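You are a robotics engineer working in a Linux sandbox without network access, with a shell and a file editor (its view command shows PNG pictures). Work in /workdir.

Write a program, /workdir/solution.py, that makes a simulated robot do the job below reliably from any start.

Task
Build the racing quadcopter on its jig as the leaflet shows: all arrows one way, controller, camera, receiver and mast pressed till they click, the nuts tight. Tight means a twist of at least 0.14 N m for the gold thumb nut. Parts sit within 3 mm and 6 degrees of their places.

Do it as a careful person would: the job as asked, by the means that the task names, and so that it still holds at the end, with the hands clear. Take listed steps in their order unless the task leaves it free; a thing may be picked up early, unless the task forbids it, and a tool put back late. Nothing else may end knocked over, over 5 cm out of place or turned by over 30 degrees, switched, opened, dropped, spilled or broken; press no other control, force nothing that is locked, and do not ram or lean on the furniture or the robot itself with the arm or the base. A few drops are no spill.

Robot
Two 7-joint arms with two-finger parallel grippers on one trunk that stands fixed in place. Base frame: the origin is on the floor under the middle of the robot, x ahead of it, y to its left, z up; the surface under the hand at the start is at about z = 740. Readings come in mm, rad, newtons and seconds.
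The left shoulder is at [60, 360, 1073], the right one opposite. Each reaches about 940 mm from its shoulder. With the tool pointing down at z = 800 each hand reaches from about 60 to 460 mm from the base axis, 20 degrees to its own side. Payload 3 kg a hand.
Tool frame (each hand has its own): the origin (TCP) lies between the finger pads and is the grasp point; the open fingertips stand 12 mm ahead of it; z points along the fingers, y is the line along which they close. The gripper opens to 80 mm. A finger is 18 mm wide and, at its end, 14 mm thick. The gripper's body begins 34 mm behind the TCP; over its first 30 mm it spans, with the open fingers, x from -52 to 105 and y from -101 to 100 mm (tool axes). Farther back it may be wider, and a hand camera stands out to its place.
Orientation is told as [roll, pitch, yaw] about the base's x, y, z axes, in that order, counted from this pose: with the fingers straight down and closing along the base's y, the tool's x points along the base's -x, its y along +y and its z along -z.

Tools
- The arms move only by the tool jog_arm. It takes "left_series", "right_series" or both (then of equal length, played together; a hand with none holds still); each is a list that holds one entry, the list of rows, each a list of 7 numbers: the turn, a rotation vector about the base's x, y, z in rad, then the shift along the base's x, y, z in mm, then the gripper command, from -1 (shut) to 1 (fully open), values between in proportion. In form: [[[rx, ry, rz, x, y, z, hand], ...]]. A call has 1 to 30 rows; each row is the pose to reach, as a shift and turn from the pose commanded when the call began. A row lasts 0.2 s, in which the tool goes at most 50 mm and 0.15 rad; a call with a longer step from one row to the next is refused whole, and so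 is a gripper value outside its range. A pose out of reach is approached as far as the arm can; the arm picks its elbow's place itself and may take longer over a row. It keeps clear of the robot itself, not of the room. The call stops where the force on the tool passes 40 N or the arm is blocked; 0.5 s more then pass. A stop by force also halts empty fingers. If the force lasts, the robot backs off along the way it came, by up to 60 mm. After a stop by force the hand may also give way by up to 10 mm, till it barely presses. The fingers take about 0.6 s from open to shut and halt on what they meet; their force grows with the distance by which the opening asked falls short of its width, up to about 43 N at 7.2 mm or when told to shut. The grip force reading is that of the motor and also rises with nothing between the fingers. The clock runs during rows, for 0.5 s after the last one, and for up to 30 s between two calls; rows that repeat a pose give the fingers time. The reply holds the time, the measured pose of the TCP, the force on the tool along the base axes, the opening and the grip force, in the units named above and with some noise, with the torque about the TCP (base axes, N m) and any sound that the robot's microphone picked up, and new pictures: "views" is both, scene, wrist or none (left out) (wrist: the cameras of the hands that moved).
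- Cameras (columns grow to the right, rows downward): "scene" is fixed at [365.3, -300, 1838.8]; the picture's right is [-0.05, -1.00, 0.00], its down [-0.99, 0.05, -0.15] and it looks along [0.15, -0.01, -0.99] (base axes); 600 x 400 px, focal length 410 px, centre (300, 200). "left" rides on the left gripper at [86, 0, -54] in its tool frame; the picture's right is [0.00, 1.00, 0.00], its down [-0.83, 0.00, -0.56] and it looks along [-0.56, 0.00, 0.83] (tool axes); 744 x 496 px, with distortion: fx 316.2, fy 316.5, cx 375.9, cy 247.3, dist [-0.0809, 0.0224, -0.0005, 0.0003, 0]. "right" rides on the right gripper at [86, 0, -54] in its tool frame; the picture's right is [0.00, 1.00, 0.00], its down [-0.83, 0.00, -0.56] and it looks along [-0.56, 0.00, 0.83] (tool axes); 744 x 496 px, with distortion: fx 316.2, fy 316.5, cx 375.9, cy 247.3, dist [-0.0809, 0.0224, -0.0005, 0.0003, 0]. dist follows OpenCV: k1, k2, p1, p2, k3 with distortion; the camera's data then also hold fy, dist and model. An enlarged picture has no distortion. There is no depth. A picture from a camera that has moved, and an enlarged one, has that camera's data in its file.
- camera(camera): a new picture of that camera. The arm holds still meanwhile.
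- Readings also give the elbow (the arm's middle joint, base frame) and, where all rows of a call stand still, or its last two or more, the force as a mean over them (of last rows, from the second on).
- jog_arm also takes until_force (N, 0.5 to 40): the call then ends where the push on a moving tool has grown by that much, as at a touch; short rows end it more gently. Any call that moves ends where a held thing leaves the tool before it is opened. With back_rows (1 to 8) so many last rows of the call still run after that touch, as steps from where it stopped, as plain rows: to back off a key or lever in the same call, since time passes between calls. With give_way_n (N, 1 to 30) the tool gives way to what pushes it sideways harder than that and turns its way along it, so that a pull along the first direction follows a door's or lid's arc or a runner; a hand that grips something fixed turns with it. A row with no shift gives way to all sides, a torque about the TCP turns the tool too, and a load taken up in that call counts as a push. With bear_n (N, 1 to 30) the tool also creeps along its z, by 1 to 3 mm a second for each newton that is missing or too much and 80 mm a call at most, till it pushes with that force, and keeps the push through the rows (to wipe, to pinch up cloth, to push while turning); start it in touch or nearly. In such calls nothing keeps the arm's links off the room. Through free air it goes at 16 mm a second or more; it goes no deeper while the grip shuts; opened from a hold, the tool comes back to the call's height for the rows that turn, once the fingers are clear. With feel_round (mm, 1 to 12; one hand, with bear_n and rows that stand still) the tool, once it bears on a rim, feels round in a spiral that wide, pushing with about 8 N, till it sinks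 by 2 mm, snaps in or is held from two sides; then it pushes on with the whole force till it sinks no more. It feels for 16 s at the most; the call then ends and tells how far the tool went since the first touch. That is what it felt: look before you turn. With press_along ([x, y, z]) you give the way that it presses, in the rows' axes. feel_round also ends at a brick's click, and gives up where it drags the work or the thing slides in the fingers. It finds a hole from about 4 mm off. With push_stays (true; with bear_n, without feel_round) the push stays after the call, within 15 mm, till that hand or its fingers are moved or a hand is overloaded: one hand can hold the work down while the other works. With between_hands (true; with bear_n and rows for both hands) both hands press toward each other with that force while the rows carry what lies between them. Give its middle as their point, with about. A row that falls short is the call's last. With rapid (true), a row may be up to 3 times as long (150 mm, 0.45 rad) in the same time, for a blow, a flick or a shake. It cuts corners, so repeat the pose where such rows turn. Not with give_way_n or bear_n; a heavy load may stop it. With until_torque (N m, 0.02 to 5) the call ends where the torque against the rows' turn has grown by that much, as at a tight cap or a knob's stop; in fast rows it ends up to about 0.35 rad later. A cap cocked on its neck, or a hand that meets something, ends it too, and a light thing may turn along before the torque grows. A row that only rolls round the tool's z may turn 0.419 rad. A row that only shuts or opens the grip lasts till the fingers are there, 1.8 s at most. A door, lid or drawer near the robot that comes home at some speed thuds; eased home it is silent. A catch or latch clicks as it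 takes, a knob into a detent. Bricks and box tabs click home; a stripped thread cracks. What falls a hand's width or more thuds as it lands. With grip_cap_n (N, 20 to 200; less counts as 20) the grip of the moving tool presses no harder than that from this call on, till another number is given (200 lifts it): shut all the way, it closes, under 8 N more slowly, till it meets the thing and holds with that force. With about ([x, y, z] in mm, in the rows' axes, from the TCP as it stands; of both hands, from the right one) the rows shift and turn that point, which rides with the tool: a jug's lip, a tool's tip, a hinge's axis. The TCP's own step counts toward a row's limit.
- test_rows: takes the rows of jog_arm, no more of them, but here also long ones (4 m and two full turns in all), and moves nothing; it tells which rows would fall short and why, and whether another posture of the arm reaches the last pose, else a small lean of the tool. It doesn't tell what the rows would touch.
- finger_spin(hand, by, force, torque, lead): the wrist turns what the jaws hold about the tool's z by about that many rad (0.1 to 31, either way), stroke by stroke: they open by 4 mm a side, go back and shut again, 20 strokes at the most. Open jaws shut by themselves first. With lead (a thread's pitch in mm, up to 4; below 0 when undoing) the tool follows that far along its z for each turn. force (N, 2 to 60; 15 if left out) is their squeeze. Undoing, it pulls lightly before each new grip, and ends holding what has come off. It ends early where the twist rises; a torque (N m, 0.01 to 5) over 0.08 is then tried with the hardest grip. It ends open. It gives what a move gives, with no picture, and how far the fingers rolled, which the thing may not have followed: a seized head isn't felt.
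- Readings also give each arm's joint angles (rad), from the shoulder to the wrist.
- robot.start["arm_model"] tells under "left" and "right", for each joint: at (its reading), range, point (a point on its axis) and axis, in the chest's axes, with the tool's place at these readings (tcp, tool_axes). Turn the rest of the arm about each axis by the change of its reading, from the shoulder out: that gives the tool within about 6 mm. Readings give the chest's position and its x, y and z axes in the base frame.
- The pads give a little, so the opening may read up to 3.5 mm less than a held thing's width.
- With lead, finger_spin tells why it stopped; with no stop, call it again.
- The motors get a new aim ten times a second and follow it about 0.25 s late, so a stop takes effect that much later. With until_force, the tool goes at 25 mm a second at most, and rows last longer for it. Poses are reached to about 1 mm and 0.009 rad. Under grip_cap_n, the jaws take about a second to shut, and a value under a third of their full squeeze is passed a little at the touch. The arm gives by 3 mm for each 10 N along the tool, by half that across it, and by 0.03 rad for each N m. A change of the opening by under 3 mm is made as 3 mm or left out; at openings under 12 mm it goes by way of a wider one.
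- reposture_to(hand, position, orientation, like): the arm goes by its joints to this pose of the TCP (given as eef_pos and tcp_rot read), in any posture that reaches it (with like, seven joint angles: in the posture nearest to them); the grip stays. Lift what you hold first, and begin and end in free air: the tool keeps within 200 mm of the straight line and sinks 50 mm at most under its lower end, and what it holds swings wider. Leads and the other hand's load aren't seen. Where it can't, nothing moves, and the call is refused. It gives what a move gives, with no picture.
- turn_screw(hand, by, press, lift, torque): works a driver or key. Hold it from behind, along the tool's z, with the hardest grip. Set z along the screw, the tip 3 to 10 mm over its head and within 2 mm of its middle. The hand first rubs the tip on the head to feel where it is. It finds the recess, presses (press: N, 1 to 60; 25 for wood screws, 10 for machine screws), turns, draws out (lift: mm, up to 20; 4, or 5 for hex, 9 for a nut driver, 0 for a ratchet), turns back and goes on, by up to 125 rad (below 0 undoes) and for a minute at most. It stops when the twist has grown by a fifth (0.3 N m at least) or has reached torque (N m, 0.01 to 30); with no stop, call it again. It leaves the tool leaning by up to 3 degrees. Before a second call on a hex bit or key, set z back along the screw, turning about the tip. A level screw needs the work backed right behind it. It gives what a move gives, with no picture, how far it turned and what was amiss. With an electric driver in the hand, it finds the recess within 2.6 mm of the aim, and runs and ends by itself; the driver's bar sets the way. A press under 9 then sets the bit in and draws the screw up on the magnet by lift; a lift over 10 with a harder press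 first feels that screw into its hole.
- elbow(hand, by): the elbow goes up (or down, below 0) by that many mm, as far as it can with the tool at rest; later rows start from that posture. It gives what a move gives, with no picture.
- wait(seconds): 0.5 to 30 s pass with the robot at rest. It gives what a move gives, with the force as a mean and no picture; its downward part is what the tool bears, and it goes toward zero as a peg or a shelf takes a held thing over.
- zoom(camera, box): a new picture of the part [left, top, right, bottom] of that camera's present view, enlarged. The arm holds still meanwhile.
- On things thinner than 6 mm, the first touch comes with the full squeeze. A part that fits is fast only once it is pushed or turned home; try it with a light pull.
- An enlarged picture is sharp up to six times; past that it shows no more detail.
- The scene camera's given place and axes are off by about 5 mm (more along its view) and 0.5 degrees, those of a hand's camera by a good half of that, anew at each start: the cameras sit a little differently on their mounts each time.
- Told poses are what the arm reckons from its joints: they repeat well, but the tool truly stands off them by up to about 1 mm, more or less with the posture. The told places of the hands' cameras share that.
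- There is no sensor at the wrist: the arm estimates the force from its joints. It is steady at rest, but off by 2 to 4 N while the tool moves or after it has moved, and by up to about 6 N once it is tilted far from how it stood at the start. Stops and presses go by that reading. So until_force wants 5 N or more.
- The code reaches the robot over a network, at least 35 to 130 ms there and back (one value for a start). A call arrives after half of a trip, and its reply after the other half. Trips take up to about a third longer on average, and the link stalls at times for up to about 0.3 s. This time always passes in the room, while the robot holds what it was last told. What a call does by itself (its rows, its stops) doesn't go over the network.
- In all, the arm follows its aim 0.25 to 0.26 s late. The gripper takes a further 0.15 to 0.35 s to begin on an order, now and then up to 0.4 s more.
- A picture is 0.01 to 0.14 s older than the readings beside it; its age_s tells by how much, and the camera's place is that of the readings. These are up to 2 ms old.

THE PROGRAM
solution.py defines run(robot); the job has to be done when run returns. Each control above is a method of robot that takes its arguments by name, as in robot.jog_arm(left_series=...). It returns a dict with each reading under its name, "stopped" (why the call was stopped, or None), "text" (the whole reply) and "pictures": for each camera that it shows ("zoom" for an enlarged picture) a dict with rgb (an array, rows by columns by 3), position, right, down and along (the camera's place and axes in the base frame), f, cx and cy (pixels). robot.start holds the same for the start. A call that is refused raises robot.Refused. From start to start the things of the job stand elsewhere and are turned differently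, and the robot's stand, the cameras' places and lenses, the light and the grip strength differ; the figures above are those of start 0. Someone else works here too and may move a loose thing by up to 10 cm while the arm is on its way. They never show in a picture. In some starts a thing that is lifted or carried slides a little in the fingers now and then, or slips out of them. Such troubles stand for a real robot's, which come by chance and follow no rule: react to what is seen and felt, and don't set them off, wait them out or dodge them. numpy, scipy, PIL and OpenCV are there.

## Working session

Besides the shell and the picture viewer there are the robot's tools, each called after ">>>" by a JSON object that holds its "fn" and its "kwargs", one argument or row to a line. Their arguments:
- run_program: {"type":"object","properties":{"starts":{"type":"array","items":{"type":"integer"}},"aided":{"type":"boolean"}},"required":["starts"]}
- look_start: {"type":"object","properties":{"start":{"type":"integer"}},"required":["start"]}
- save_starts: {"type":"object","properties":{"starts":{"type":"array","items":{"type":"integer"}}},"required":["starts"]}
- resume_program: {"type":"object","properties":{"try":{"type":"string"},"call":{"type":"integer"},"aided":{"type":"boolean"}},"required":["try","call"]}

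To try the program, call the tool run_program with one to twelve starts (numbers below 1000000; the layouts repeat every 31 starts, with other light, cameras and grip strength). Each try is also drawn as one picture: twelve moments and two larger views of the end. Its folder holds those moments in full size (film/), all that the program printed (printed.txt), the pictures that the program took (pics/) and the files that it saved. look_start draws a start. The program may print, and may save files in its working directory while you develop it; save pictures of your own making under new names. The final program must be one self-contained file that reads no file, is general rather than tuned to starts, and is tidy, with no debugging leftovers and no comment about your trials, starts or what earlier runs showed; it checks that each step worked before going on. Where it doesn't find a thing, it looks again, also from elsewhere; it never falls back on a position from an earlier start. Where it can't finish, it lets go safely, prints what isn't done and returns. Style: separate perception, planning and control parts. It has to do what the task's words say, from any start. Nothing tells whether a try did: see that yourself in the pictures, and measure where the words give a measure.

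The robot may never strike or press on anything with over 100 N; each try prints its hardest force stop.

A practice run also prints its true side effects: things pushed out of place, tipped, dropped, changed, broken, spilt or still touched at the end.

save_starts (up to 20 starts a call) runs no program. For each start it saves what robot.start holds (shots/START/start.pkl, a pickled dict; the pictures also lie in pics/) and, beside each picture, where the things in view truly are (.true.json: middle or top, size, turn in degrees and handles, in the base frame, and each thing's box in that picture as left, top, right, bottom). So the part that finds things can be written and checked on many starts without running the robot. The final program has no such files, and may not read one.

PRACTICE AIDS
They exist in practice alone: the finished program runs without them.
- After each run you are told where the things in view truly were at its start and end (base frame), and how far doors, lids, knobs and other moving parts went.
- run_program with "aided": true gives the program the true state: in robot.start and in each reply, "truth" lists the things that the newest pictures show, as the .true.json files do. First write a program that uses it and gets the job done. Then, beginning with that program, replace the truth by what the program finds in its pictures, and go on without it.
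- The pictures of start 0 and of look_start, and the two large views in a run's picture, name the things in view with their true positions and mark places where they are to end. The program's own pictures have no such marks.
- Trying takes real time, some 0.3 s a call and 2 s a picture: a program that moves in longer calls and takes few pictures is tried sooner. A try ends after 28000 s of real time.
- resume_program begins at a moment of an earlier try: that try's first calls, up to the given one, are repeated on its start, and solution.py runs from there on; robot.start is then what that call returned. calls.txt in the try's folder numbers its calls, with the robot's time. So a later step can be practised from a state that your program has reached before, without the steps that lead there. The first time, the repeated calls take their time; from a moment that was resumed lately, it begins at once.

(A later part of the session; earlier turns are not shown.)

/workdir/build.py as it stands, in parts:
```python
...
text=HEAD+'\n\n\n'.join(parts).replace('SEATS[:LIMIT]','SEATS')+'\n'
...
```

>>> {"fn": "run_program", "kwargs": {
  "starts": [198,199,200,201,202,203,204,205,206,207,210,211]
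}}

```text
start 198: the program ran to its end; ended at 1647 s after 796 calls; force stops 0; side effects: none; picture: runs/034_start198/film.png
truly, at the start (base frame, mm): bottom plate middle [745.0, 17.0, 781.0], turned -90.0 degrees; orange motor arm middle [907.0, -539.0, 757.0], turned 114.0 degrees; orange motor arm middle [386.0, -333.0, 757.0], turned 46.0 degrees; white motor arm middle [499.0, -266.0, 757.0], turned 73.0 degrees; white motor arm middle [776.0, -293.0, 757.0], turned -92.0 degrees; grey deck plate middle [430.0, -16.0, 751.0], turned -58.0 degrees; blue power board middle [750.0, -513.0, 744.0], turned -62.0 degrees; purple standoff middle [416.0, 103.0, 755.0], turned -139.0 degrees; purple standoff middle [480.0, 113.0, 755.0], turned -175.0 degrees; purple standoff middle [836.0, 96.0, 755.0], turned -128.0 degrees; purple standoff middle [685.0, 195.0, 755.0], turned 134.0 degrees; top plate middle [616.0, -82.0, 757.0], turned -45.0 degrees; red flight controller middle [678.0, -412.0, 745.0], turned -154.0 degrees; yellow nose camera middle [613.0, -416.0, 749.0], turned 92.0 degrees; green tail receiver middle [421.0, -432.0, 748.0], turned -24.0 degrees; white compass mast middle [759.0, 177.0, 762.0], turned -137.0 degrees
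truly, at the end (base frame, mm): bottom plate middle [650.0, -223.0, 784.0], turned -90.0 degrees; orange motor arm middle [597.0, -293.0, 778.0], turned -133.0 degrees; orange motor arm middle [704.0, -292.0, 778.0], turned -45.0 degrees; white motor arm middle [704.0, -149.0, 778.0], turned 44.0 degrees; white motor arm middle [596.0, -148.0, 778.0], turned 135.0 degrees; grey deck plate middle [650.0, -223.0, 777.0], turned -90.0 degrees; blue power board middle [650.0, -216.0, 774.0], turned -90.0 degrees; purple standoff middle [628.0, -180.0, 784.0], turned 141.0 degrees; purple standoff middle [628.0, -260.0, 784.0], turned -141.0 degrees; purple standoff middle [672.0, -260.0, 784.0], turned -41.0 degrees; purple standoff middle [672.0, -180.0, 784.0], turned 113.0 degrees; top plate middle [650.0, -223.0, 805.0], turned -90.0 degrees; red flight controller middle [650.0, -220.0, 784.0], turned -90.0 degrees; yellow nose camera middle [650.0, -286.0, 781.0], turned -90.0 degrees; green tail receiver middle [650.0, -153.0, 777.0], turned -90.0 degrees; white compass mast middle [650.0, -220.0, 824.0], turned -135.0 degrees

start 199: the program ran to its end; ended at 1694 s after 869 calls; force stops 1, the hardest at 40 N; side effects: none; picture: runs/034_start199/film.png
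truly, at the start (base frame, mm): bottom plate middle [740.0, 91.0, 781.0], turned -90.0 degrees; orange motor arm middle [512.0, -391.0, 757.0], turned 138.0 degrees; orange motor arm middle [507.0, -154.0, 757.0], turned 107.0 degrees; white motor arm middle [772.0, -130.0, 757.0], turned -84.0 degrees; white motor arm middle [645.0, -408.0, 757.0], turned 83.0 degrees; grey deck plate middle [607.0, 254.0, 760.0], turned -9.0 degrees; blue power board middle [772.0, -383.0, 744.0], turned -87.0 degrees; purple standoff middle [433.0, 31.0, 755.0], turned -71.0 degrees; purple standoff middle [418.0, -51.0, 755.0], turned -30.0 degrees; purple standoff middle [370.0, 237.0, 755.0], turned 97.0 degrees; purple standoff middle [869.0, 150.0, 755.0], turned 13.0 degrees; top plate middle [645.0, 91.0, 761.0], turned -90.0 degrees; red flight controller middle [915.0, -362.0, 745.0], turned 124.0 degrees; yellow nose camera middle [749.0, -480.0, 749.0], turned 177.0 degrees; green tail receiver middle [365.0, -430.0, 748.0], turned 147.0 degrees; white compass mast middle [812.0, 269.0, 762.0], turned -40.0 degrees
truly, at the end (base frame, mm): bottom plate middle [650.0, -122.0, 784.0], turned -90.0 degrees; orange motor arm middle [597.0, -193.0, 778.0], turned -134.0 degrees; orange motor arm middle [704.0, -192.0, 778.0], turned -45.0 degrees; white motor arm middle [596.0, -48.0, 778.0], turned 135.0 degrees; white motor arm middle [704.0, -48.0, 778.0], turned 45.0 degrees; grey deck plate middle [650.0, -122.0, 777.0], turned -90.0 degrees; blue power board middle [651.0, -116.0, 774.0], turned -90.0 degrees; purple standoff middle [628.0, -160.0, 784.0], turned 126.0 degrees; purple standoff middle [628.0, -80.0, 784.0], turned 23.0 degrees; purple standoff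 middle [672.0, -80.0, 784.0], turned 53.0 degrees; top plate middle [650.0, -122.0, 805.0], turned -90.0 degrees; red flight controller middle [651.0, -120.0, 784.0], turned -90.0 degrees; green tail receiver middle [650.0, -53.0, 777.0], turned -90.0 degrees; white compass mast middle [650.0, -120.0, 824.0], turned -41.0 degrees; gold thumb nut middle [628.0, -160.0, 808.0], turned -11.0 degrees; gold thumb nut middle [672.0, -160.0, 808.0], turned 1.0 degrees

start 200: the program ran to its end; ended at 1740 s after 915 calls; force stops 0; side effects: none; picture: runs/034_start200/film.png
truly, at the start (base frame, mm): bottom plate middle [724.0, 126.0, 781.0], turned 163.0 degrees; orange motor arm middle [808.0, -460.0, 757.0], turned -27.0 degrees; orange motor arm middle [352.0, -346.0, 757.0], turned 45.0 degrees; white motor arm middle [616.0, -373.0, 757.0], turned -103.0 degrees; white motor arm middle [894.0, -368.0, 757.0], turned -3.0 degrees; grey deck plate middle [580.0, 126.0, 766.0], turned -93.0 degrees; blue power board middle [718.0, -313.0, 744.0], turned 98.0 degrees; purple standoff middle [395.0, 78.0, 755.0], turned -97.0 degrees; purple standoff middle [473.0, 112.0, 755.0], turned -155.0 degrees; purple standoff middle [754.0, 280.0, 755.0], turned 10.0 degrees; purple standoff middle [411.0, 281.0, 755.0], turned -35.0 degrees; top plate middle [518.0, -63.0, 751.0], turned 152.0 degrees; red flight controller middle [469.0, -190.0, 745.0], turned 174.0 degrees; yellow nose camera middle [522.0, -296.0, 749.0], turned -73.0 degrees; green tail receiver middle [684.0, -483.0, 748.0], turned 160.0 degrees; white compass mast middle [863.0, 169.0, 762.0], turned 107.0 degrees
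truly, at the end (base frame, mm): bottom plate middle [650.0, -122.0, 784.0], turned -90.0 degrees; orange motor arm middle [597.0, -192.0, 778.0], turned -134.0 degrees; orange motor arm middle [704.0, -192.0, 778.0], turned -45.0 degrees; white motor arm middle [704.0, -48.0, 778.0], turned 45.0 degrees; white motor arm middle [597.0, -48.0, 778.0], turned 135.0 degrees; grey deck plate middle [651.0, -122.0, 777.0], turned -90.0 degrees; blue power board middle [651.0, -116.0, 774.0], turned -90.0 degrees; purple standoff middle [628.0, -160.0, 784.0], turned -71.0 degrees; purple standoff middle [628.0, -80.0, 784.0], turned -115.0 degrees; top plate middle [651.0, -122.0, 805.0], turned -90.0 degrees; red flight controller middle [651.0, -120.0, 784.0], turned -90.0 degrees; green tail receiver middle [650.0, -52.0, 777.0], turned -90.0 degrees; white compass mast middle [651.0, -120.0, 824.0], turned 117.0 degrees; gold thumb nut middle [628.0, -160.0, 808.0], turned -26.0 degrees; gold thumb nut middle [628.0, -80.0, 808.0], turned 152.0 degrees; gold thumb nut middle [672.0, -160.0, 808.0], turned -42.0 degrees

start 201: the program ran to its end; ended at 2025 s after 1170 calls; force stops 0; side effects: none; picture: runs/034_start201/film.png
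truly, at the start (base frame, mm): bottom plate middle [745.0, 118.0, 781.0], turned -90.0 degrees; orange motor arm middle [458.0, -200.0, 757.0], turned 134.0 degrees; orange motor arm middle [505.0, -342.0, 757.0], turned -59.0 degrees; white motor arm middle [585.0, -350.0, 757.0], turned -90.0 degrees; white motor arm middle [692.0, -350.0, 757.0], turned -92.0 degrees; grey deck plate middle [510.0, 66.0, 761.0], turned 103.0 degrees; blue power board middle [756.0, -450.0, 744.0], turned 101.0 degrees; purple standoff middle [738.0, 243.0, 755.0], turned -144.0 degrees; purple standoff middle [582.0, 27.0, 755.0], turned -102.0 degrees; purple standoff middle [512.0, -94.0, 755.0], turned 89.0 degrees; purple standoff middle [790.0, -25.0, 755.0], turned 138.0 degrees; top plate middle [860.0, 186.0, 746.0], turned 73.0 degrees; red flight controller middle [644.0, -479.0, 745.0], turned -103.0 degrees; yellow nose camera middle [406.0, -458.0, 749.0], turned 70.0 degrees; green tail receiver middle [722.0, -508.0, 748.0], turned 3.0 degrees; white compass mast middle [746.0, 289.0, 762.0], turned -91.0 degrees
truly, at the end (base frame, mm): bottom plate middle [650.0, -122.0, 784.0], turned -90.0 degrees; orange motor arm middle [704.0, -191.0, 778.0], turned -44.0 degrees; orange motor arm middle [597.0, -192.0, 778.0], turned -134.0 degrees; white motor arm middle [597.0, -47.0, 778.0], turned 134.0 degrees; white motor arm middle [704.0, -48.0, 778.0], turned 45.0 degrees; grey deck plate middle [650.0, -122.0, 777.0], turned -90.0 degrees; blue power board middle [650.0, -115.0, 774.0], turned -90.0 degrees; purple standoff middle [628.0, -80.0, 784.0], turned -162.0 degrees; purple standoff middle [628.0, -160.0, 784.0], turned -55.0 degrees; top plate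 middle [650.0, -122.0, 805.0], turned -90.0 degrees; red flight controller middle [650.0, -120.0, 784.0], turned -90.0 degrees; green tail receiver middle [650.0, -52.0, 777.0], turned -90.0 degrees; white compass mast middle [650.0, -120.0, 824.0], turned -96.0 degrees; gold thumb nut middle [628.0, -80.0, 808.0], turned -59.0 degrees; gold thumb nut middle [672.0, -160.0, 808.0], turned 128.0 degrees; gold thumb nut middle [628.0, -160.0, 808.0], turned 10.0 degrees

start 202: the program ran to its end; ended at 1731 s after 925 calls; force stops 2, the hardest at 40 N; side effects: none; picture: runs/034_start202/film.png
truly, at the start (base frame, mm): bottom plate middle [742.0, 104.0, 781.0], turned -89.0 degrees; orange motor arm middle [450.0, -76.0, 757.0], turned 96.0 degrees; orange motor arm middle [591.0, -356.0, 757.0], turned 69.0 degrees; white motor arm middle [361.0, -312.0, 757.0], turned 118.0 degrees; white motor arm middle [758.0, -330.0, 757.0], turned -97.0 degrees; grey deck plate middle [459.0, -195.0, 751.0], turned 175.0 degrees; blue power board middle [845.0, -393.0, 744.0], turned -5.0 degrees; purple standoff middle [463.0, 161.0, 755.0], turned -88.0 degrees; purple standoff middle [664.0, 2.0, 761.0], turned -54.0 degrees; purple standoff middle [528.0, -39.0, 746.0], turned 89.0 degrees; purple standoff middle [725.0, -2.0, 761.0], turned 155.0 degrees; top plate middle [571.0, 103.0, 761.0], turned 90.0 degrees; red flight controller middle [695.0, -427.0, 745.0], turned -84.0 degrees; yellow nose camera middle [775.0, -500.0, 749.0], turned 142.0 degrees; green tail receiver middle [491.0, -476.0, 748.0], turned -18.0 degrees; white compass mast middle [771.0, 266.0, 762.0], turned -179.0 degrees
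truly, at the end (base frame, mm): bottom plate middle [650.0, -123.0, 784.0], turned -90.0 degrees; orange motor arm middle [597.0, -193.0, 778.0], turned -134.0 degrees; orange motor arm middle [704.0, -192.0, 778.0], turned -44.0 degrees; white motor arm middle [596.0, -48.0, 778.0], turned 135.0 degrees; white motor arm middle [704.0, -48.0, 778.0], turned 45.0 degrees; grey deck plate middle [650.0, -123.0, 777.0], turned -90.0 degrees; blue power board middle [650.0, -116.0, 774.0], turned -90.0 degrees; purple standoff middle [628.0, -80.0, 784.0], turned -32.0 degrees; purple standoff middle [672.0, -80.0, 784.0], turned -69.0 degrees; purple standoff middle [628.0, -160.0, 784.0], turned 125.0 degrees; purple standoff middle [673.0, -160.0, 784.0], turned -39.0 degrees; top plate middle [650.0, -123.0, 805.0], turned -90.0 degrees; red flight controller middle [650.0, -120.0, 784.0], turned -90.0 degrees; yellow nose camera middle [650.0, -186.0, 781.0], turned -90.0 degrees; green tail receiver middle [650.0, -53.0, 777.0], turned -89.0 degrees; white compass mast middle [650.0, -120.0, 824.0], turned 174.0 degrees

start 203: the program ran to its end; ended at 1730 s after 842 calls; force stops 0; side effects: none; picture: runs/034_start203/film.png
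truly, at the start (base frame, mm): bottom plate middle [527.0, -118.0, 771.0], turned -128.0 degrees; orange motor arm middle [648.0, -340.0, 757.0], turned -93.0 degrees; orange motor arm middle [473.0, -383.0, 757.0], turned -168.0 degrees; white motor arm middle [693.0, -484.0, 757.0], turned -5.0 degrees; white motor arm middle [747.0, -375.0, 757.0], turned 144.0 degrees; grey deck plate middle [442.0, 115.0, 751.0], turned -105.0 degrees; blue power board middle [865.0, -451.0, 744.0], turned -89.0 degrees; purple standoff middle [609.0, 186.0, 755.0], turned 17.0 degrees; purple standoff middle [354.0, 110.0, 755.0], turned 96.0 degrees; purple standoff middle [342.0, 186.0, 755.0], turned 133.0 degrees; purple standoff middle [622.0, 284.0, 755.0], turned -66.0 degrees; top plate middle [715.0, 71.0, 759.0], turned 6.0 degrees; red flight controller middle [545.0, -460.0, 745.0], turned -53.0 degrees; yellow nose camera middle [341.0, -202.0, 749.0], turned -129.0 degrees; green tail receiver middle [520.0, -521.0, 748.0], turned -177.0 degrees; white compass mast middle [874.0, 224.0, 762.0], turned 69.0 degrees
truly, at the end (base frame, mm): bottom plate middle [650.0, -122.0, 784.0], turned -90.0 degrees; orange motor arm middle [704.0, -192.0, 778.0], turned -45.0 degrees; orange motor arm middle [597.0, -192.0, 778.0], turned -134.0 degrees; white motor arm middle [597.0, -47.0, 778.0], turned 135.0 degrees; white motor arm middle [704.0, -48.0, 778.0], turned 45.0 degrees; grey deck plate middle [650.0, -122.0, 777.0], turned -90.0 degrees; blue power board middle [651.0, -115.0, 774.0], turned -90.0 degrees; purple standoff middle [673.0, -159.0, 784.0], turned 6.0 degrees; purple standoff middle [628.0, -160.0, 784.0], turned 128.0 degrees; purple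 standoff middle [628.0, -79.0, 784.0], turned 68.0 degrees; purple standoff middle [672.0, -79.0, 784.0], turned -70.0 degrees; top plate middle [650.0, -122.0, 805.0], turned -90.0 degrees; red flight controller middle [651.0, -119.0, 784.0], turned -90.0 degrees; green tail receiver middle [650.0, -52.0, 777.0], turned -90.0 degrees; white compass mast middle [650.0, -120.0, 824.0], turned 64.0 degrees; gold thumb nut middle [672.0, -160.0, 808.0], turned 171.0 degrees

start 204: the program ran to its end; ended at 1593 s after 841 calls; force stops 0; side effects: none; picture: runs/034_start204/film.png
truly, at the start (base frame, mm): bottom plate middle [798.0, 144.0, 769.0], turned 117.0 degrees; orange motor arm middle [469.0, -285.0, 757.0], turned 111.0 degrees; orange motor arm middle [340.0, -446.0, 757.0], turned 37.0 degrees; white motor arm middle [454.0, -146.0, 757.0], turned -144.0 degrees; white motor arm middle [651.0, -415.0, 757.0], turned 89.0 degrees; grey deck plate middle [511.0, 21.0, 762.0], turned -88.0 degrees; blue power board middle [758.0, -354.0, 744.0], turned 46.0 degrees; purple standoff middle [609.0, 253.0, 755.0], turned -82.0 degrees; purple standoff middle [450.0, 97.0, 755.0], turned -105.0 degrees; purple standoff middle [659.0, -85.0, 761.0], turned -48.0 degrees; purple standoff middle [403.0, 144.0, 755.0], turned 41.0 degrees; top plate middle [650.0, 68.0, 761.0], turned -90.0 degrees; red flight controller middle [876.0, -461.0, 745.0], turned -139.0 degrees; yellow nose camera middle [583.0, -518.0, 749.0], turned 166.0 degrees; green tail receiver middle [729.0, -483.0, 748.0], turned 10.0 degrees; white compass mast middle [692.0, 232.0, 762.0], turned 96.0 degrees
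truly, at the end (base frame, mm): bottom plate middle [650.0, -173.0, 784.0], turned -90.0 degrees; orange motor arm middle [705.0, -241.0, 778.0], turned -44.0 degrees; orange motor arm middle [597.0, -242.0, 778.0], turned -135.0 degrees; white motor arm middle [704.0, -98.0, 778.0], turned 45.0 degrees; white motor arm middle [596.0, -98.0, 778.0], turned 135.0 degrees; grey deck plate middle [650.0, -172.0, 777.0], turned -90.0 degrees; blue power board middle [651.0, -166.0, 774.0], turned -90.0 degrees; purple standoff middle [628.0, -130.0, 784.0], turned -67.0 degrees; purple standoff middle [628.0, -210.0, 784.0], turned -67.0 degrees; top plate middle [650.0, -172.0, 805.0], turned -90.0 degrees; red flight controller middle [651.0, -170.0, 784.0], turned -90.0 degrees; yellow nose camera middle [651.0, -235.0, 781.0], turned -90.0 degrees; green tail receiver middle [650.0, -103.0, 777.0], turned -89.0 degrees; white compass mast middle [650.0, -170.0, 824.0], turned 96.0 degrees; gold thumb nut middle [628.0, -130.0, 808.0], turned -59.0 degrees; gold thumb nut middle [672.0, -210.0, 808.0], turned -26.0 degrees

start 205: the program ran to its end; ended at 1630 s after 862 calls; force stops 0; side effects: none; picture: runs/034_start205/film.png
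truly, at the start (base frame, mm): bottom plate middle [765.0, 60.0, 781.0], turned 101.0 degrees; orange motor arm middle [645.0, -394.0, 757.0], turned -86.0 degrees; orange motor arm middle [468.0, -281.0, 757.0], turned 79.0 degrees; white motor arm middle [558.0, -401.0, 757.0], turned -92.0 degrees; white motor arm middle [718.0, -389.0, 757.0], turned -101.0 degrees; grey deck plate middle [505.0, -109.0, 755.0], turned 143.0 degrees; blue power board middle [660.0, -526.0, 744.0], turned 94.0 degrees; purple standoff middle [700.0, 240.0, 755.0], turned 137.0 degrees; purple standoff middle [445.0, 174.0, 755.0], turned -2.0 degrees; purple standoff middle [687.0, -22.0, 755.0], turned -85.0 degrees; purple standoff middle [798.0, -72.0, 755.0], turned 34.0 degrees; top plate middle [588.0, 61.0, 761.0], turned -65.0 degrees; red flight controller middle [827.0, -530.0, 745.0], turned 52.0 degrees; yellow nose camera middle [852.0, -437.0, 749.0], turned 97.0 degrees; green tail receiver middle [576.0, -514.0, 748.0], turned 7.0 degrees; white compass mast middle [916.0, 181.0, 762.0], turned -112.0 degrees
truly, at the end (base frame, mm): bottom plate middle [650.0, -173.0, 784.0], turned -90.0 degrees; orange motor arm middle [597.0, -243.0, 778.0], turned -134.0 degrees; orange motor arm middle [705.0, -241.0, 778.0], turned -44.0 degrees; white motor arm middle [597.0, -97.0, 778.0], turned 134.0 degrees; white motor arm middle [704.0, -98.0, 778.0], turned 45.0 degrees; grey deck plate middle [650.0, -172.0, 777.0], turned -90.0 degrees; blue power board middle [650.0, -165.0, 774.0], turned -90.0 degrees; purple standoff middle [672.0, -130.0, 784.0], turned 173.0 degrees; purple standoff middle [628.0, -130.0, 784.0], turned 24.0 degrees; purple standoff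 middle [672.0, -210.0, 784.0], turned -26.0 degrees; purple standoff middle [629.0, -210.0, 784.0], turned 70.0 degrees; top plate middle [650.0, -173.0, 805.0], turned -90.0 degrees; red flight controller middle [650.0, -170.0, 784.0], turned -90.0 degrees; yellow nose camera middle [651.0, -235.0, 781.0], turned -90.0 degrees; green tail receiver middle [650.0, -103.0, 777.0], turned -89.0 degrees; white compass mast middle [650.0, -170.0, 824.0], turned -85.0 degrees

start 206: the program ran to its end; ended at 1733 s after 903 calls; force stops 0; side effects: none; picture: runs/034_start206/film.png
truly, at the start (base frame, mm): bottom plate middle [860.0, -11.0, 766.0], turned 93.0 degrees; orange motor arm middle [454.0, -269.0, 757.0], turned 98.0 degrees; orange motor arm middle [358.0, -442.0, 757.0], turned 119.0 degrees; white motor arm middle [520.0, -542.0, 757.0], turned -78.0 degrees; white motor arm middle [764.0, -545.0, 757.0], turned 82.0 degrees; grey deck plate middle [514.0, -18.0, 763.0], turned 92.0 degrees; blue power board middle [816.0, -665.0, 744.0], turned 86.0 degrees; purple standoff middle [700.0, 36.0, 755.0], turned 55.0 degrees; purple standoff middle [347.0, -22.0, 755.0], turned 136.0 degrees; purple standoff middle [685.0, -243.0, 761.0], turned -87.0 degrees; purple standoff middle [789.0, 101.0, 755.0], turned 107.0 degrees; top plate middle [680.0, -114.0, 761.0], turned -47.0 degrees; red flight controller middle [582.0, -671.0, 745.0], turned 80.0 degrees; yellow nose camera middle [701.0, -571.0, 749.0], turned 149.0 degrees; green tail receiver middle [446.0, -404.0, 748.0], turned -46.0 degrees; white compass mast middle [750.0, 23.0, 762.0], turned -99.0 degrees
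truly, at the end (base frame, mm): bottom plate middle [650.0, -323.0, 784.0], turned -90.0 degrees; orange motor arm middle [704.0, -392.0, 778.0], turned -45.0 degrees; orange motor arm middle [597.0, -393.0, 778.0], turned -134.0 degrees; white motor arm middle [704.0, -248.0, 778.0], turned 45.0 degrees; white motor arm middle [596.0, -248.0, 778.0], turned 135.0 degrees; grey deck plate middle [650.0, -322.0, 777.0], turned -90.0 degrees; blue power board middle [650.0, -315.0, 774.0], turned -90.0 degrees; purple standoff middle [628.0, -361.0, 784.0], turned 36.0 degrees; purple standoff middle [628.0, -280.0, 784.0], turned 68.0 degrees; purple standoff middle [673.0, -360.0, 784.0], turned -93.0 degrees; purple standoff middle [672.0, -280.0, 784.0], turned 158.0 degrees; top plate middle [650.0, -322.0, 805.0], turned -90.0 degrees; red flight controller middle [650.0, -320.0, 784.0], turned -90.0 degrees; yellow nose camera middle [651.0, -385.0, 781.0], turned -90.0 degrees; green tail receiver middle [650.0, -253.0, 777.0], turned -90.0 degrees; white compass mast middle [650.0, -320.0, 824.0], turned -113.0 degrees

start 207: the program ran to its end; ended at 1646 s after 854 calls; force stops 0; side effects: none; picture: runs/034_start207/film.png
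truly, at the start (base frame, mm): bottom plate middle [693.0, 16.0, 781.0], turned -89.0 degrees; orange motor arm middle [743.0, -479.0, 757.0], turned -10.0 degrees; orange motor arm middle [500.0, -216.0, 757.0], turned 114.0 degrees; white motor arm middle [731.0, -397.0, 757.0], turned -21.0 degrees; white motor arm middle [464.0, -382.0, 757.0], turned -30.0 degrees; grey deck plate middle [383.0, -36.0, 751.0], turned 19.0 degrees; blue power board middle [914.0, -546.0, 744.0], turned -62.0 degrees; purple standoff middle [784.0, -17.0, 755.0], turned 115.0 degrees; purple standoff middle [696.0, 128.0, 755.0], turned -66.0 degrees; purple standoff middle [641.0, -122.0, 761.0], turned 20.0 degrees; purple standoff middle [386.0, 46.0, 755.0], turned 102.0 degrees; top plate middle [716.0, -210.0, 752.0], turned 96.0 degrees; red flight controller middle [659.0, -568.0, 745.0], turned -74.0 degrees; yellow nose camera middle [564.0, -486.0, 749.0], turned 71.0 degrees; green tail receiver middle [487.0, -583.0, 748.0], turned -106.0 degrees; white compass mast middle [798.0, 148.0, 762.0], turned 150.0 degrees
truly, at the end (base frame, mm): bottom plate middle [650.0, -222.0, 784.0], turned -90.0 degrees; orange motor arm middle [598.0, -294.0, 778.0], turned -132.0 degrees; orange motor arm middle [705.0, -291.0, 778.0], turned -44.0 degrees; white motor arm middle [704.0, -148.0, 778.0], turned 45.0 degrees; white motor arm middle [596.0, -148.0, 778.0], turned 136.0 degrees; grey deck plate middle [650.0, -222.0, 777.0], turned -89.0 degrees; blue power board middle [650.0, -215.0, 774.0], turned -89.0 degrees; purple standoff middle [673.0, -259.0, 784.0], turned -171.0 degrees; purple standoff middle [672.0, -179.0, 784.0], turned -16.0 degrees; purple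 standoff middle [629.0, -260.0, 784.0], turned 39.0 degrees; purple standoff middle [629.0, -180.0, 784.0], turned 143.0 degrees; top plate middle [651.0, -222.0, 805.0], turned -90.0 degrees; red flight controller middle [650.0, -220.0, 784.0], turned -90.0 degrees; yellow nose camera middle [651.0, -285.0, 781.0], turned -89.0 degrees; green tail receiver middle [650.0, -153.0, 777.0], turned -89.0 degrees; white compass mast middle [651.0, -220.0, 824.0], turned 154.0 degrees

start 210: the program ran to its end; ended at 1611 s after 863 calls; force stops 0; side effects: none; picture: runs/034_start210/film.png
truly, at the start (base frame, mm): bottom plate middle [864.0, 155.0, 769.0], turned 180.0 degrees; orange motor arm middle [840.0, -187.0, 757.0], turned 97.0 degrees; orange motor arm middle [565.0, -529.0, 757.0], turned 161.0 degrees; white motor arm middle [415.0, -263.0, 757.0], turned 5.0 degrees; white motor arm middle [724.0, -421.0, 757.0], turned -81.0 degrees; grey deck plate middle [605.0, 68.0, 766.0], turned -90.0 degrees; blue power board middle [828.0, -404.0, 744.0], turned -19.0 degrees; purple standoff middle [510.0, 133.0, 755.0], turned -66.0 degrees; purple standoff middle [503.0, -116.0, 755.0], turned 13.0 degrees; purple standoff middle [685.0, 244.0, 755.0], turned 174.0 degrees; purple standoff middle [799.0, -18.0, 755.0], turned 122.0 degrees; top plate middle [707.0, 46.0, 761.0], turned -67.0 degrees; red flight controller middle [464.0, -391.0, 745.0], turned 82.0 degrees; yellow nose camera middle [929.0, -491.0, 749.0], turned 24.0 degrees; green tail receiver middle [788.0, -469.0, 748.0], turned 37.0 degrees; white compass mast middle [872.0, 78.0, 762.0], turned 70.0 degrees
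truly, at the end (base frame, mm): bottom plate middle [700.0, -172.0, 784.0], turned -90.0 degrees; orange motor arm middle [647.0, -242.0, 778.0], turned -134.0 degrees; orange motor arm middle [754.0, -241.0, 778.0], turned -45.0 degrees; white motor arm middle [646.0, -97.0, 778.0], turned 135.0 degrees; white motor arm middle [754.0, -98.0, 778.0], turned 46.0 degrees; grey deck plate middle [700.0, -172.0, 777.0], turned -90.0 degrees; blue power board middle [700.0, -166.0, 774.0], turned -90.0 degrees; purple standoff middle [722.0, -130.0, 784.0], turned -126.0 degrees; purple standoff middle [722.0, -210.0, 784.0], turned 69.0 degrees; purple standoff middle [678.0, -130.0, 784.0], turned 149.0 degrees; purple standoff middle [678.0, -210.0, 784.0], turned 158.0 degrees; top plate middle [700.0, -172.0, 805.0], turned -90.0 degrees; red flight controller middle [700.0, -170.0, 784.0], turned -90.0 degrees; yellow nose camera middle [700.0, -235.0, 781.0], turned -90.0 degrees; green tail receiver middle [700.0, -103.0, 777.0], turned -90.0 degrees; white compass mast middle [700.0, -170.0, 824.0], turned 81.0 degrees

start 211: the program ran to its end; ended at 1583 s after 802 calls; force stops 0; side effects: none; picture: runs/034_start211/film.png
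truly, at the start (base frame, mm): bottom plate middle [846.0, 239.0, 766.0], turned 82.0 degrees; orange motor arm middle [450.0, -192.0, 757.0], turned 148.0 degrees; orange motor arm middle [443.0, -330.0, 757.0], turned 14.0 degrees; white motor arm middle [734.0, -398.0, 757.0], turned -178.0 degrees; white motor arm middle [904.0, -450.0, 757.0], turned -142.0 degrees; grey deck plate middle [755.0, 95.0, 766.0], turned -89.0 degrees; blue power board middle [639.0, -319.0, 744.0], turned -139.0 degrees; purple standoff middle [482.0, 269.0, 755.0], turned 180.0 degrees; purple standoff middle [448.0, 161.0, 755.0], turned -108.0 degrees; purple standoff middle [622.0, -142.0, 761.0], turned -88.0 degrees; purple standoff middle [684.0, -162.0, 761.0], turned 58.0 degrees; top plate middle [563.0, 178.0, 761.0], turned -113.0 degrees; red flight controller middle [619.0, -403.0, 745.0], turned 111.0 degrees; yellow nose camera middle [549.0, -318.0, 749.0], turned -137.0 degrees; green tail receiver middle [560.0, -505.0, 748.0], turned -37.0 degrees; white compass mast middle [753.0, 252.0, 762.0], turned 91.0 degrees
truly, at the end (base frame, mm): bottom plate middle [650.0, -122.0, 784.0], turned -90.0 degrees; orange motor arm middle [705.0, -191.0, 778.0], turned -44.0 degrees; orange motor arm middle [597.0, -193.0, 778.0], turned -134.0 degrees; white motor arm middle [596.0, -48.0, 778.0], turned 135.0 degrees; white motor arm middle [704.0, -47.0, 778.0], turned 45.0 degrees; grey deck plate middle [650.0, -122.0, 777.0], turned -89.0 degrees; blue power board middle [651.0, -115.0, 774.0], turned -90.0 degrees; purple standoff middle [628.0, -80.0, 784.0], turned 102.0 degrees; purple standoff middle [629.0, -160.0, 784.0], turned 79.0 degrees; top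 plate middle [650.0, -122.0, 805.0], turned -90.0 degrees; red flight controller middle [651.0, -120.0, 784.0], turned -89.0 degrees; green tail receiver middle [650.0, -52.0, 777.0], turned -89.0 degrees; white compass mast middle [650.0, -120.0, 824.0], turned 92.0 degrees; gold thumb nut middle [628.0, -80.0, 808.0], turned -101.0 degrees; gold thumb nut middle [672.0, -80.0, 808.0], turned 127.0 degrees; gold thumb nut middle [672.0, -160.0, 808.0], turned 67.0 degrees
```

```bash
cd /workdir; cmp solution.py bak/solution_034.py && echo same; ls runs | grep 034; for d in runs/034_start*; do echo $d $(wc -c < $d/printed.txt) $(wc -l < $d/calls.txt); done; ls runs/034_start198 | head -20; head -20 runs/034_start198/calls.txt | cut -c1-250
```

```text
same
034_start198
034_start199
034_start200
034_start201
034_start202
034_start203
034_start204
034_start205
034_start206
034_start207
034_start210
034_start211
runs/034_start198 0 796
runs/034_start199 0 869
runs/034_start200 0 915
runs/034_start201 0 1170
runs/034_start202 0 925
runs/034_start203 0 841
runs/034_start204 0 841
runs/034_start205 0 862
runs/034_start206 0 903
runs/034_start207 0 854
runs/034_start210 0 863
runs/034_start211 0 802
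calls.txt
film
film.png
pics
printed.txt
solution.py
1 2.7 s reposture_to
2 4.5 s reposture_to
3 5.4 s jog_arm
4 5.5 s camera
5 8.0 s reposture_to
6 11.0 s reposture_to
7 12.7 s jog_arm
8 12.8 s camera
9 14.7 s reposture_to
10 15.6 s jog_arm
11 15.7 s camera
12 17.1 s reposture_to
13 18.0 s jog_arm
14 18.1 s camera
15 18.3 s zoom
16 21.8 s reposture_to
17 23.8 s reposture_to
18 24.6 s jog_arm
19 24.8 s camera
20 27.3 s reposture_to
```

```bash
cd /workdir; for d in runs/034_start*; do echo == $d; awk '{ $1="";$2="";$3=""; print }' $d/calls.txt | cut -c1-140 | sort | uniq -c | sort -rn | head -14; done | head -170; ls runs/034_start198/film
```

```text
== runs/034_start198
    495    jog_arm
    177    reposture_to
     98    zoom
     14    camera
     12    finger_spin
== runs/034_start199
    532    jog_arm
    201    reposture_to
    104    zoom
     20    camera
     12    finger_spin
== runs/034_start200
    557    jog_arm
    216    reposture_to
    110    zoom
     20    camera
     12    finger_spin
== runs/034_start201
    689    jog_arm
    292    reposture_to
    135    zoom
     42    camera
     12    finger_spin
== runs/034_start202
    568    jog_arm
    219    reposture_to
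    112    zoom
     14    camera
     12    finger_spin
== runs/034_start203
    516    jog_arm
    192    reposture_to
    100    zoom
     21    camera
     12    finger_spin
== runs/034_start204
    520    jog_arm
    188    reposture_to
    106    zoom
     15    camera
     12    finger_spin
== runs/034_start205
    532    jog_arm
    196    reposture_to
    103    zoom
     19    camera
     12    finger_spin
== runs/034_start206
    553    jog_arm
    207    reposture_to
    109    zoom
     22    camera
     12    finger_spin
== runs/034_start207
    531    jog_arm
    191    reposture_to
    108    zoom
     12    finger_spin
     12    camera
== runs/034_start210
    530    jog_arm
    196    reposture_to
    102    zoom
     23    camera
     12    finger_spin
== runs/034_start211
    503    jog_arm
    177    reposture_to
     99    zoom
     12    finger_spin
     11    camera
00_0s.png
01_60s.png
02_96s.png
03_151s.png
04_236s.png
05_330s.png
06_511s.png
07_665s.png
08_821s.png
09_1100s.png
10_1289s.png
11_1647s.png
```

View /workdir/runs/034_start201/film.png

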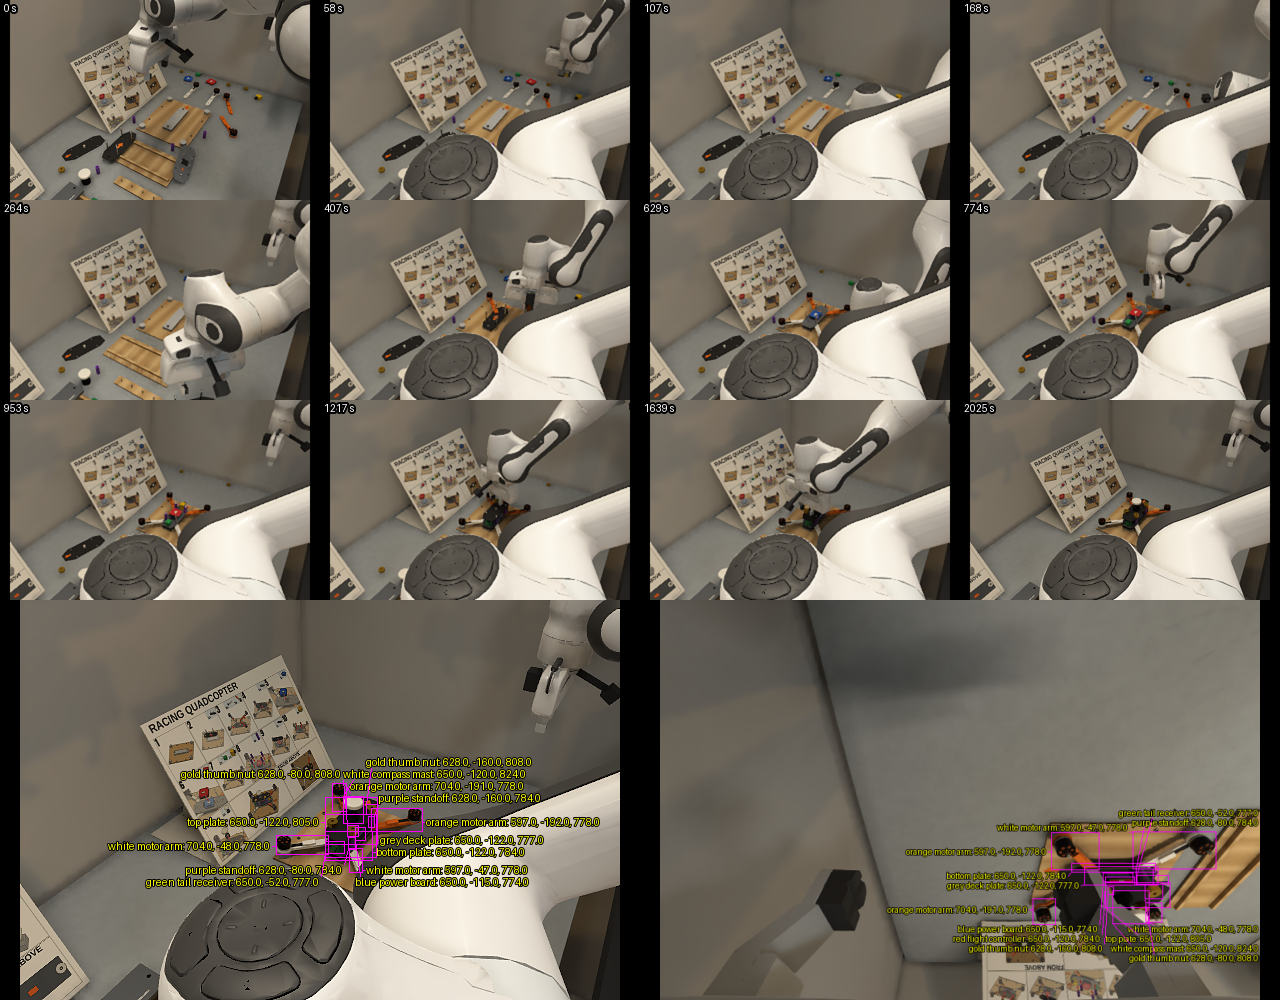

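```bash
cd /workdir; python3 - <<'E'
from PIL import Image, ImageDraw
import glob
ds=sorted(glob.glob('runs/034_start*'))
W=Image.new('RGB',(4*400,3*330))
for i,d in enumerate(ds):
    fs=sorted(glob.glob(d+'/film/*.png'))
    im=Image.open(fs[-1]).convert('RGB'); 
    if i==0: print(im.size)
    w,h=im.size
    c=im.crop((int(w*.38),int(h*.33),int(w*.75),int(h*.78))).resize((400,330),Image.LANCZOS)
    ImageDraw.Draw(c).text((4,4),d[-3:],fill=(255,255,0))
    W.paste(c,((i%4)*400,(i//4)*330))
W.save('tmp/ends.png')
E
for d in runs/034_start*; do echo $d $(ls $d/pics/*.png | wc -l) $(ls $d/pics/*.png | tail -3 | xargs -n1 basename); done
```

```text
(640, 400)
runs/034_start198 115 836_zoom.png 844_zoom.png 849_zoom.png
runs/034_start199 127 909_zoom.png 917_zoom.png 922_zoom.png
runs/034_start200 133 957_zoom.png 965_zoom.png 970_zoom.png
runs/034_start201 180 981_zoom.png 989_zoom.png 995_zoom.png
runs/034_start202 129 966_zoom.png 974_zoom.png 979_zoom.png
runs/034_start203 124 882_zoom.png 890_zoom.png 895_zoom.png
runs/034_start204 124 881_zoom.png 889_zoom.png 894_zoom.png
runs/034_start205 125 903_zoom.png 911_zoom.png 916_zoom.png
runs/034_start206 134 942_zoom.png 950_zoom.png 955_zoom.png
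runs/034_start207 123 893_zoom.png 901_zoom.png 906_zoom.png
runs/034_start210 128 902_zoom.png 910_zoom.png 915_zoom.png
runs/034_start211 113 842_zoom.png 850_zoom.png 855_zoom.png
```

View /workdir/tmp/ends.png

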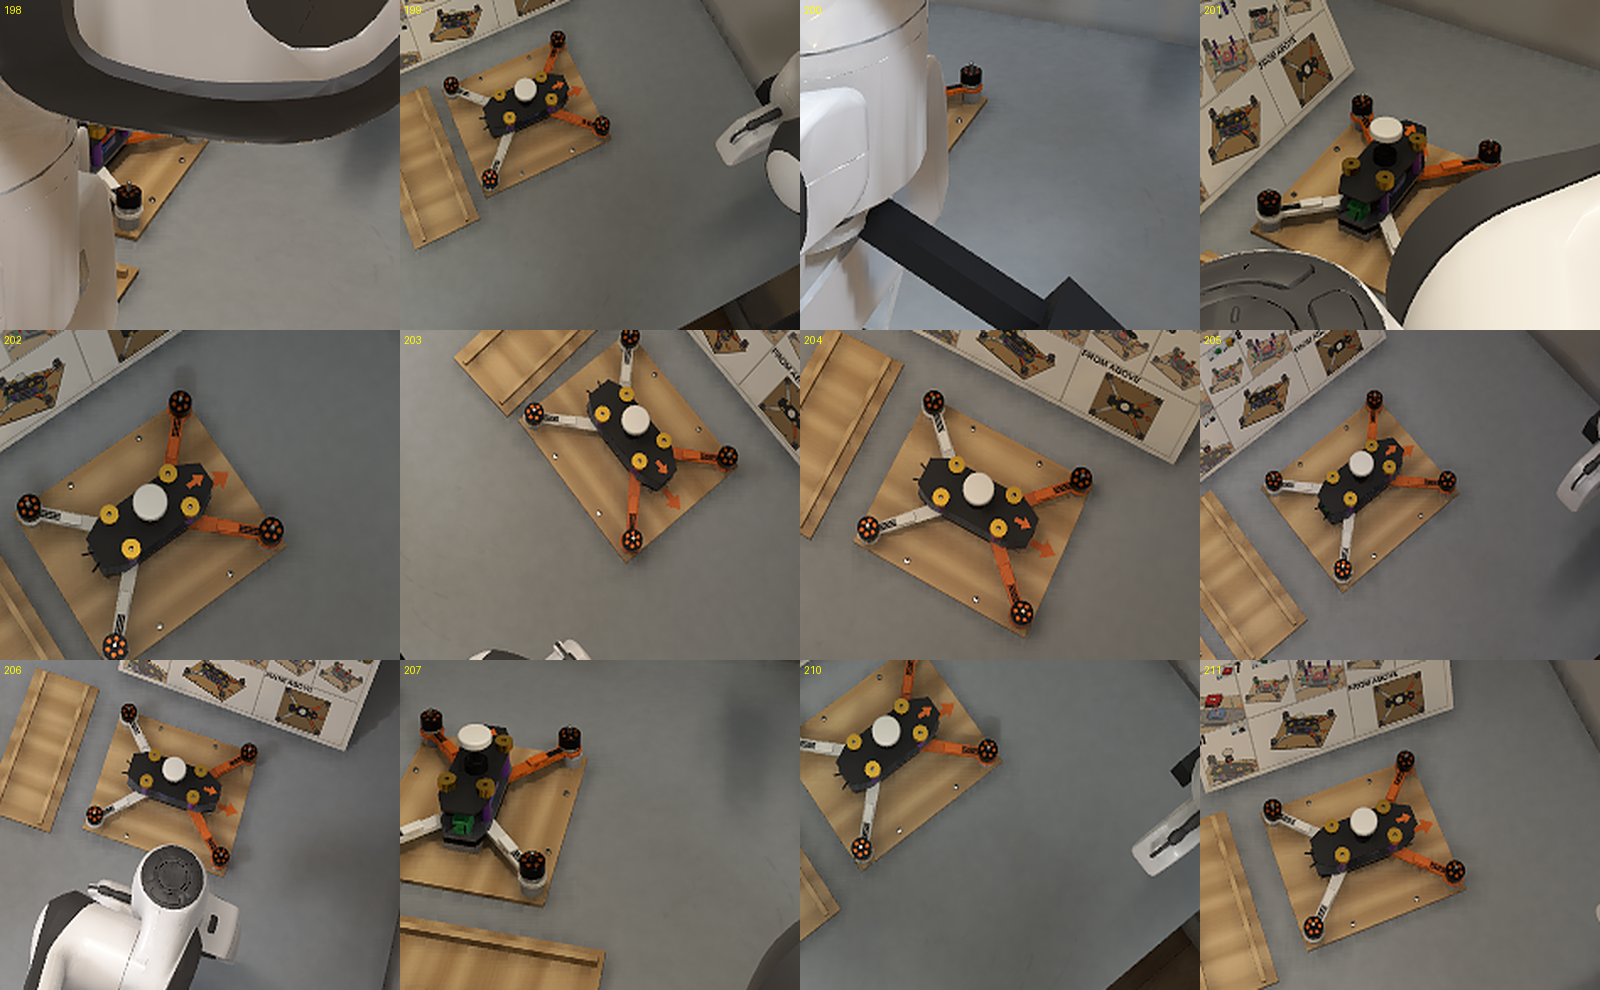

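```bash
cd /workdir; python3 - <<'E'
from PIL import Image, ImageDraw
import glob,os
ds=sorted(glob.glob('runs/034_start*'))
W=Image.new('RGB',(4*420,3*330))
for i,d in enumerate(ds):
    fs=sorted(glob.glob(d+'/pics/*.png'),key=lambda f:int(os.path.basename(f).split('_')[0]))
    im=Image.open(fs[-1]).convert('RGB'); 
    print(fs[-1],im.size)
    im.thumbnail((420,330))
    ImageDraw.Draw(im).text((4,4),d[-3:],fill=(255,255,0))
    W.paste(im,((i%4)*420,(i//4)*330))
W.save('tmp/ends.png')
E
sed -n '/^def run/,$p' solution.py | head -40; wc -l src/*.py
```

```text
runs/034_start198/pics/849_zoom.png (744, 500)
runs/034_start199/pics/922_zoom.png (744, 500)
runs/034_start200/pics/970_zoom.png (744, 500)
runs/034_start201/pics/1227_zoom.png (744, 500)
runs/034_start202/pics/979_zoom.png (744, 500)
runs/034_start203/pics/895_zoom.png (744, 500)
runs/034_start204/pics/894_zoom.png (744, 500)
runs/034_start205/pics/916_zoom.png (744, 500)
runs/034_start206/pics/955_zoom.png (744, 500)
runs/034_start207/pics/906_zoom.png (744, 500)
runs/034_start210/pics/915_zoom.png (744, 500)
runs/034_start211/pics/855_zoom.png (744, 500)
def run(robot):
    job = Job(robot)
    try:
        job.scout.survey()
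        for seat in SEATS:
            job.fill(seat)
    except Unfinished as trouble:
        print(f"Stopped: {trouble}. Not fitted: {', '.join(seat.kind for seat in job.world.open_seats())}.")
    job.withdraw()
   280 src/a_geometry.py
   207 src/b_models.py
   162 src/c_world.py
   238 src/d_vision.py
   433 src/e_detect.py
   224 src/f_sense.py
    84 src/g_arm.py
   140 src/h_route.py
   255 src/i_grasp.py
   183 src/j_tactics.py
   136 src/k_hand.py
   241 src/l_rig.py
   356 src/m_job.py
  2939 total
```

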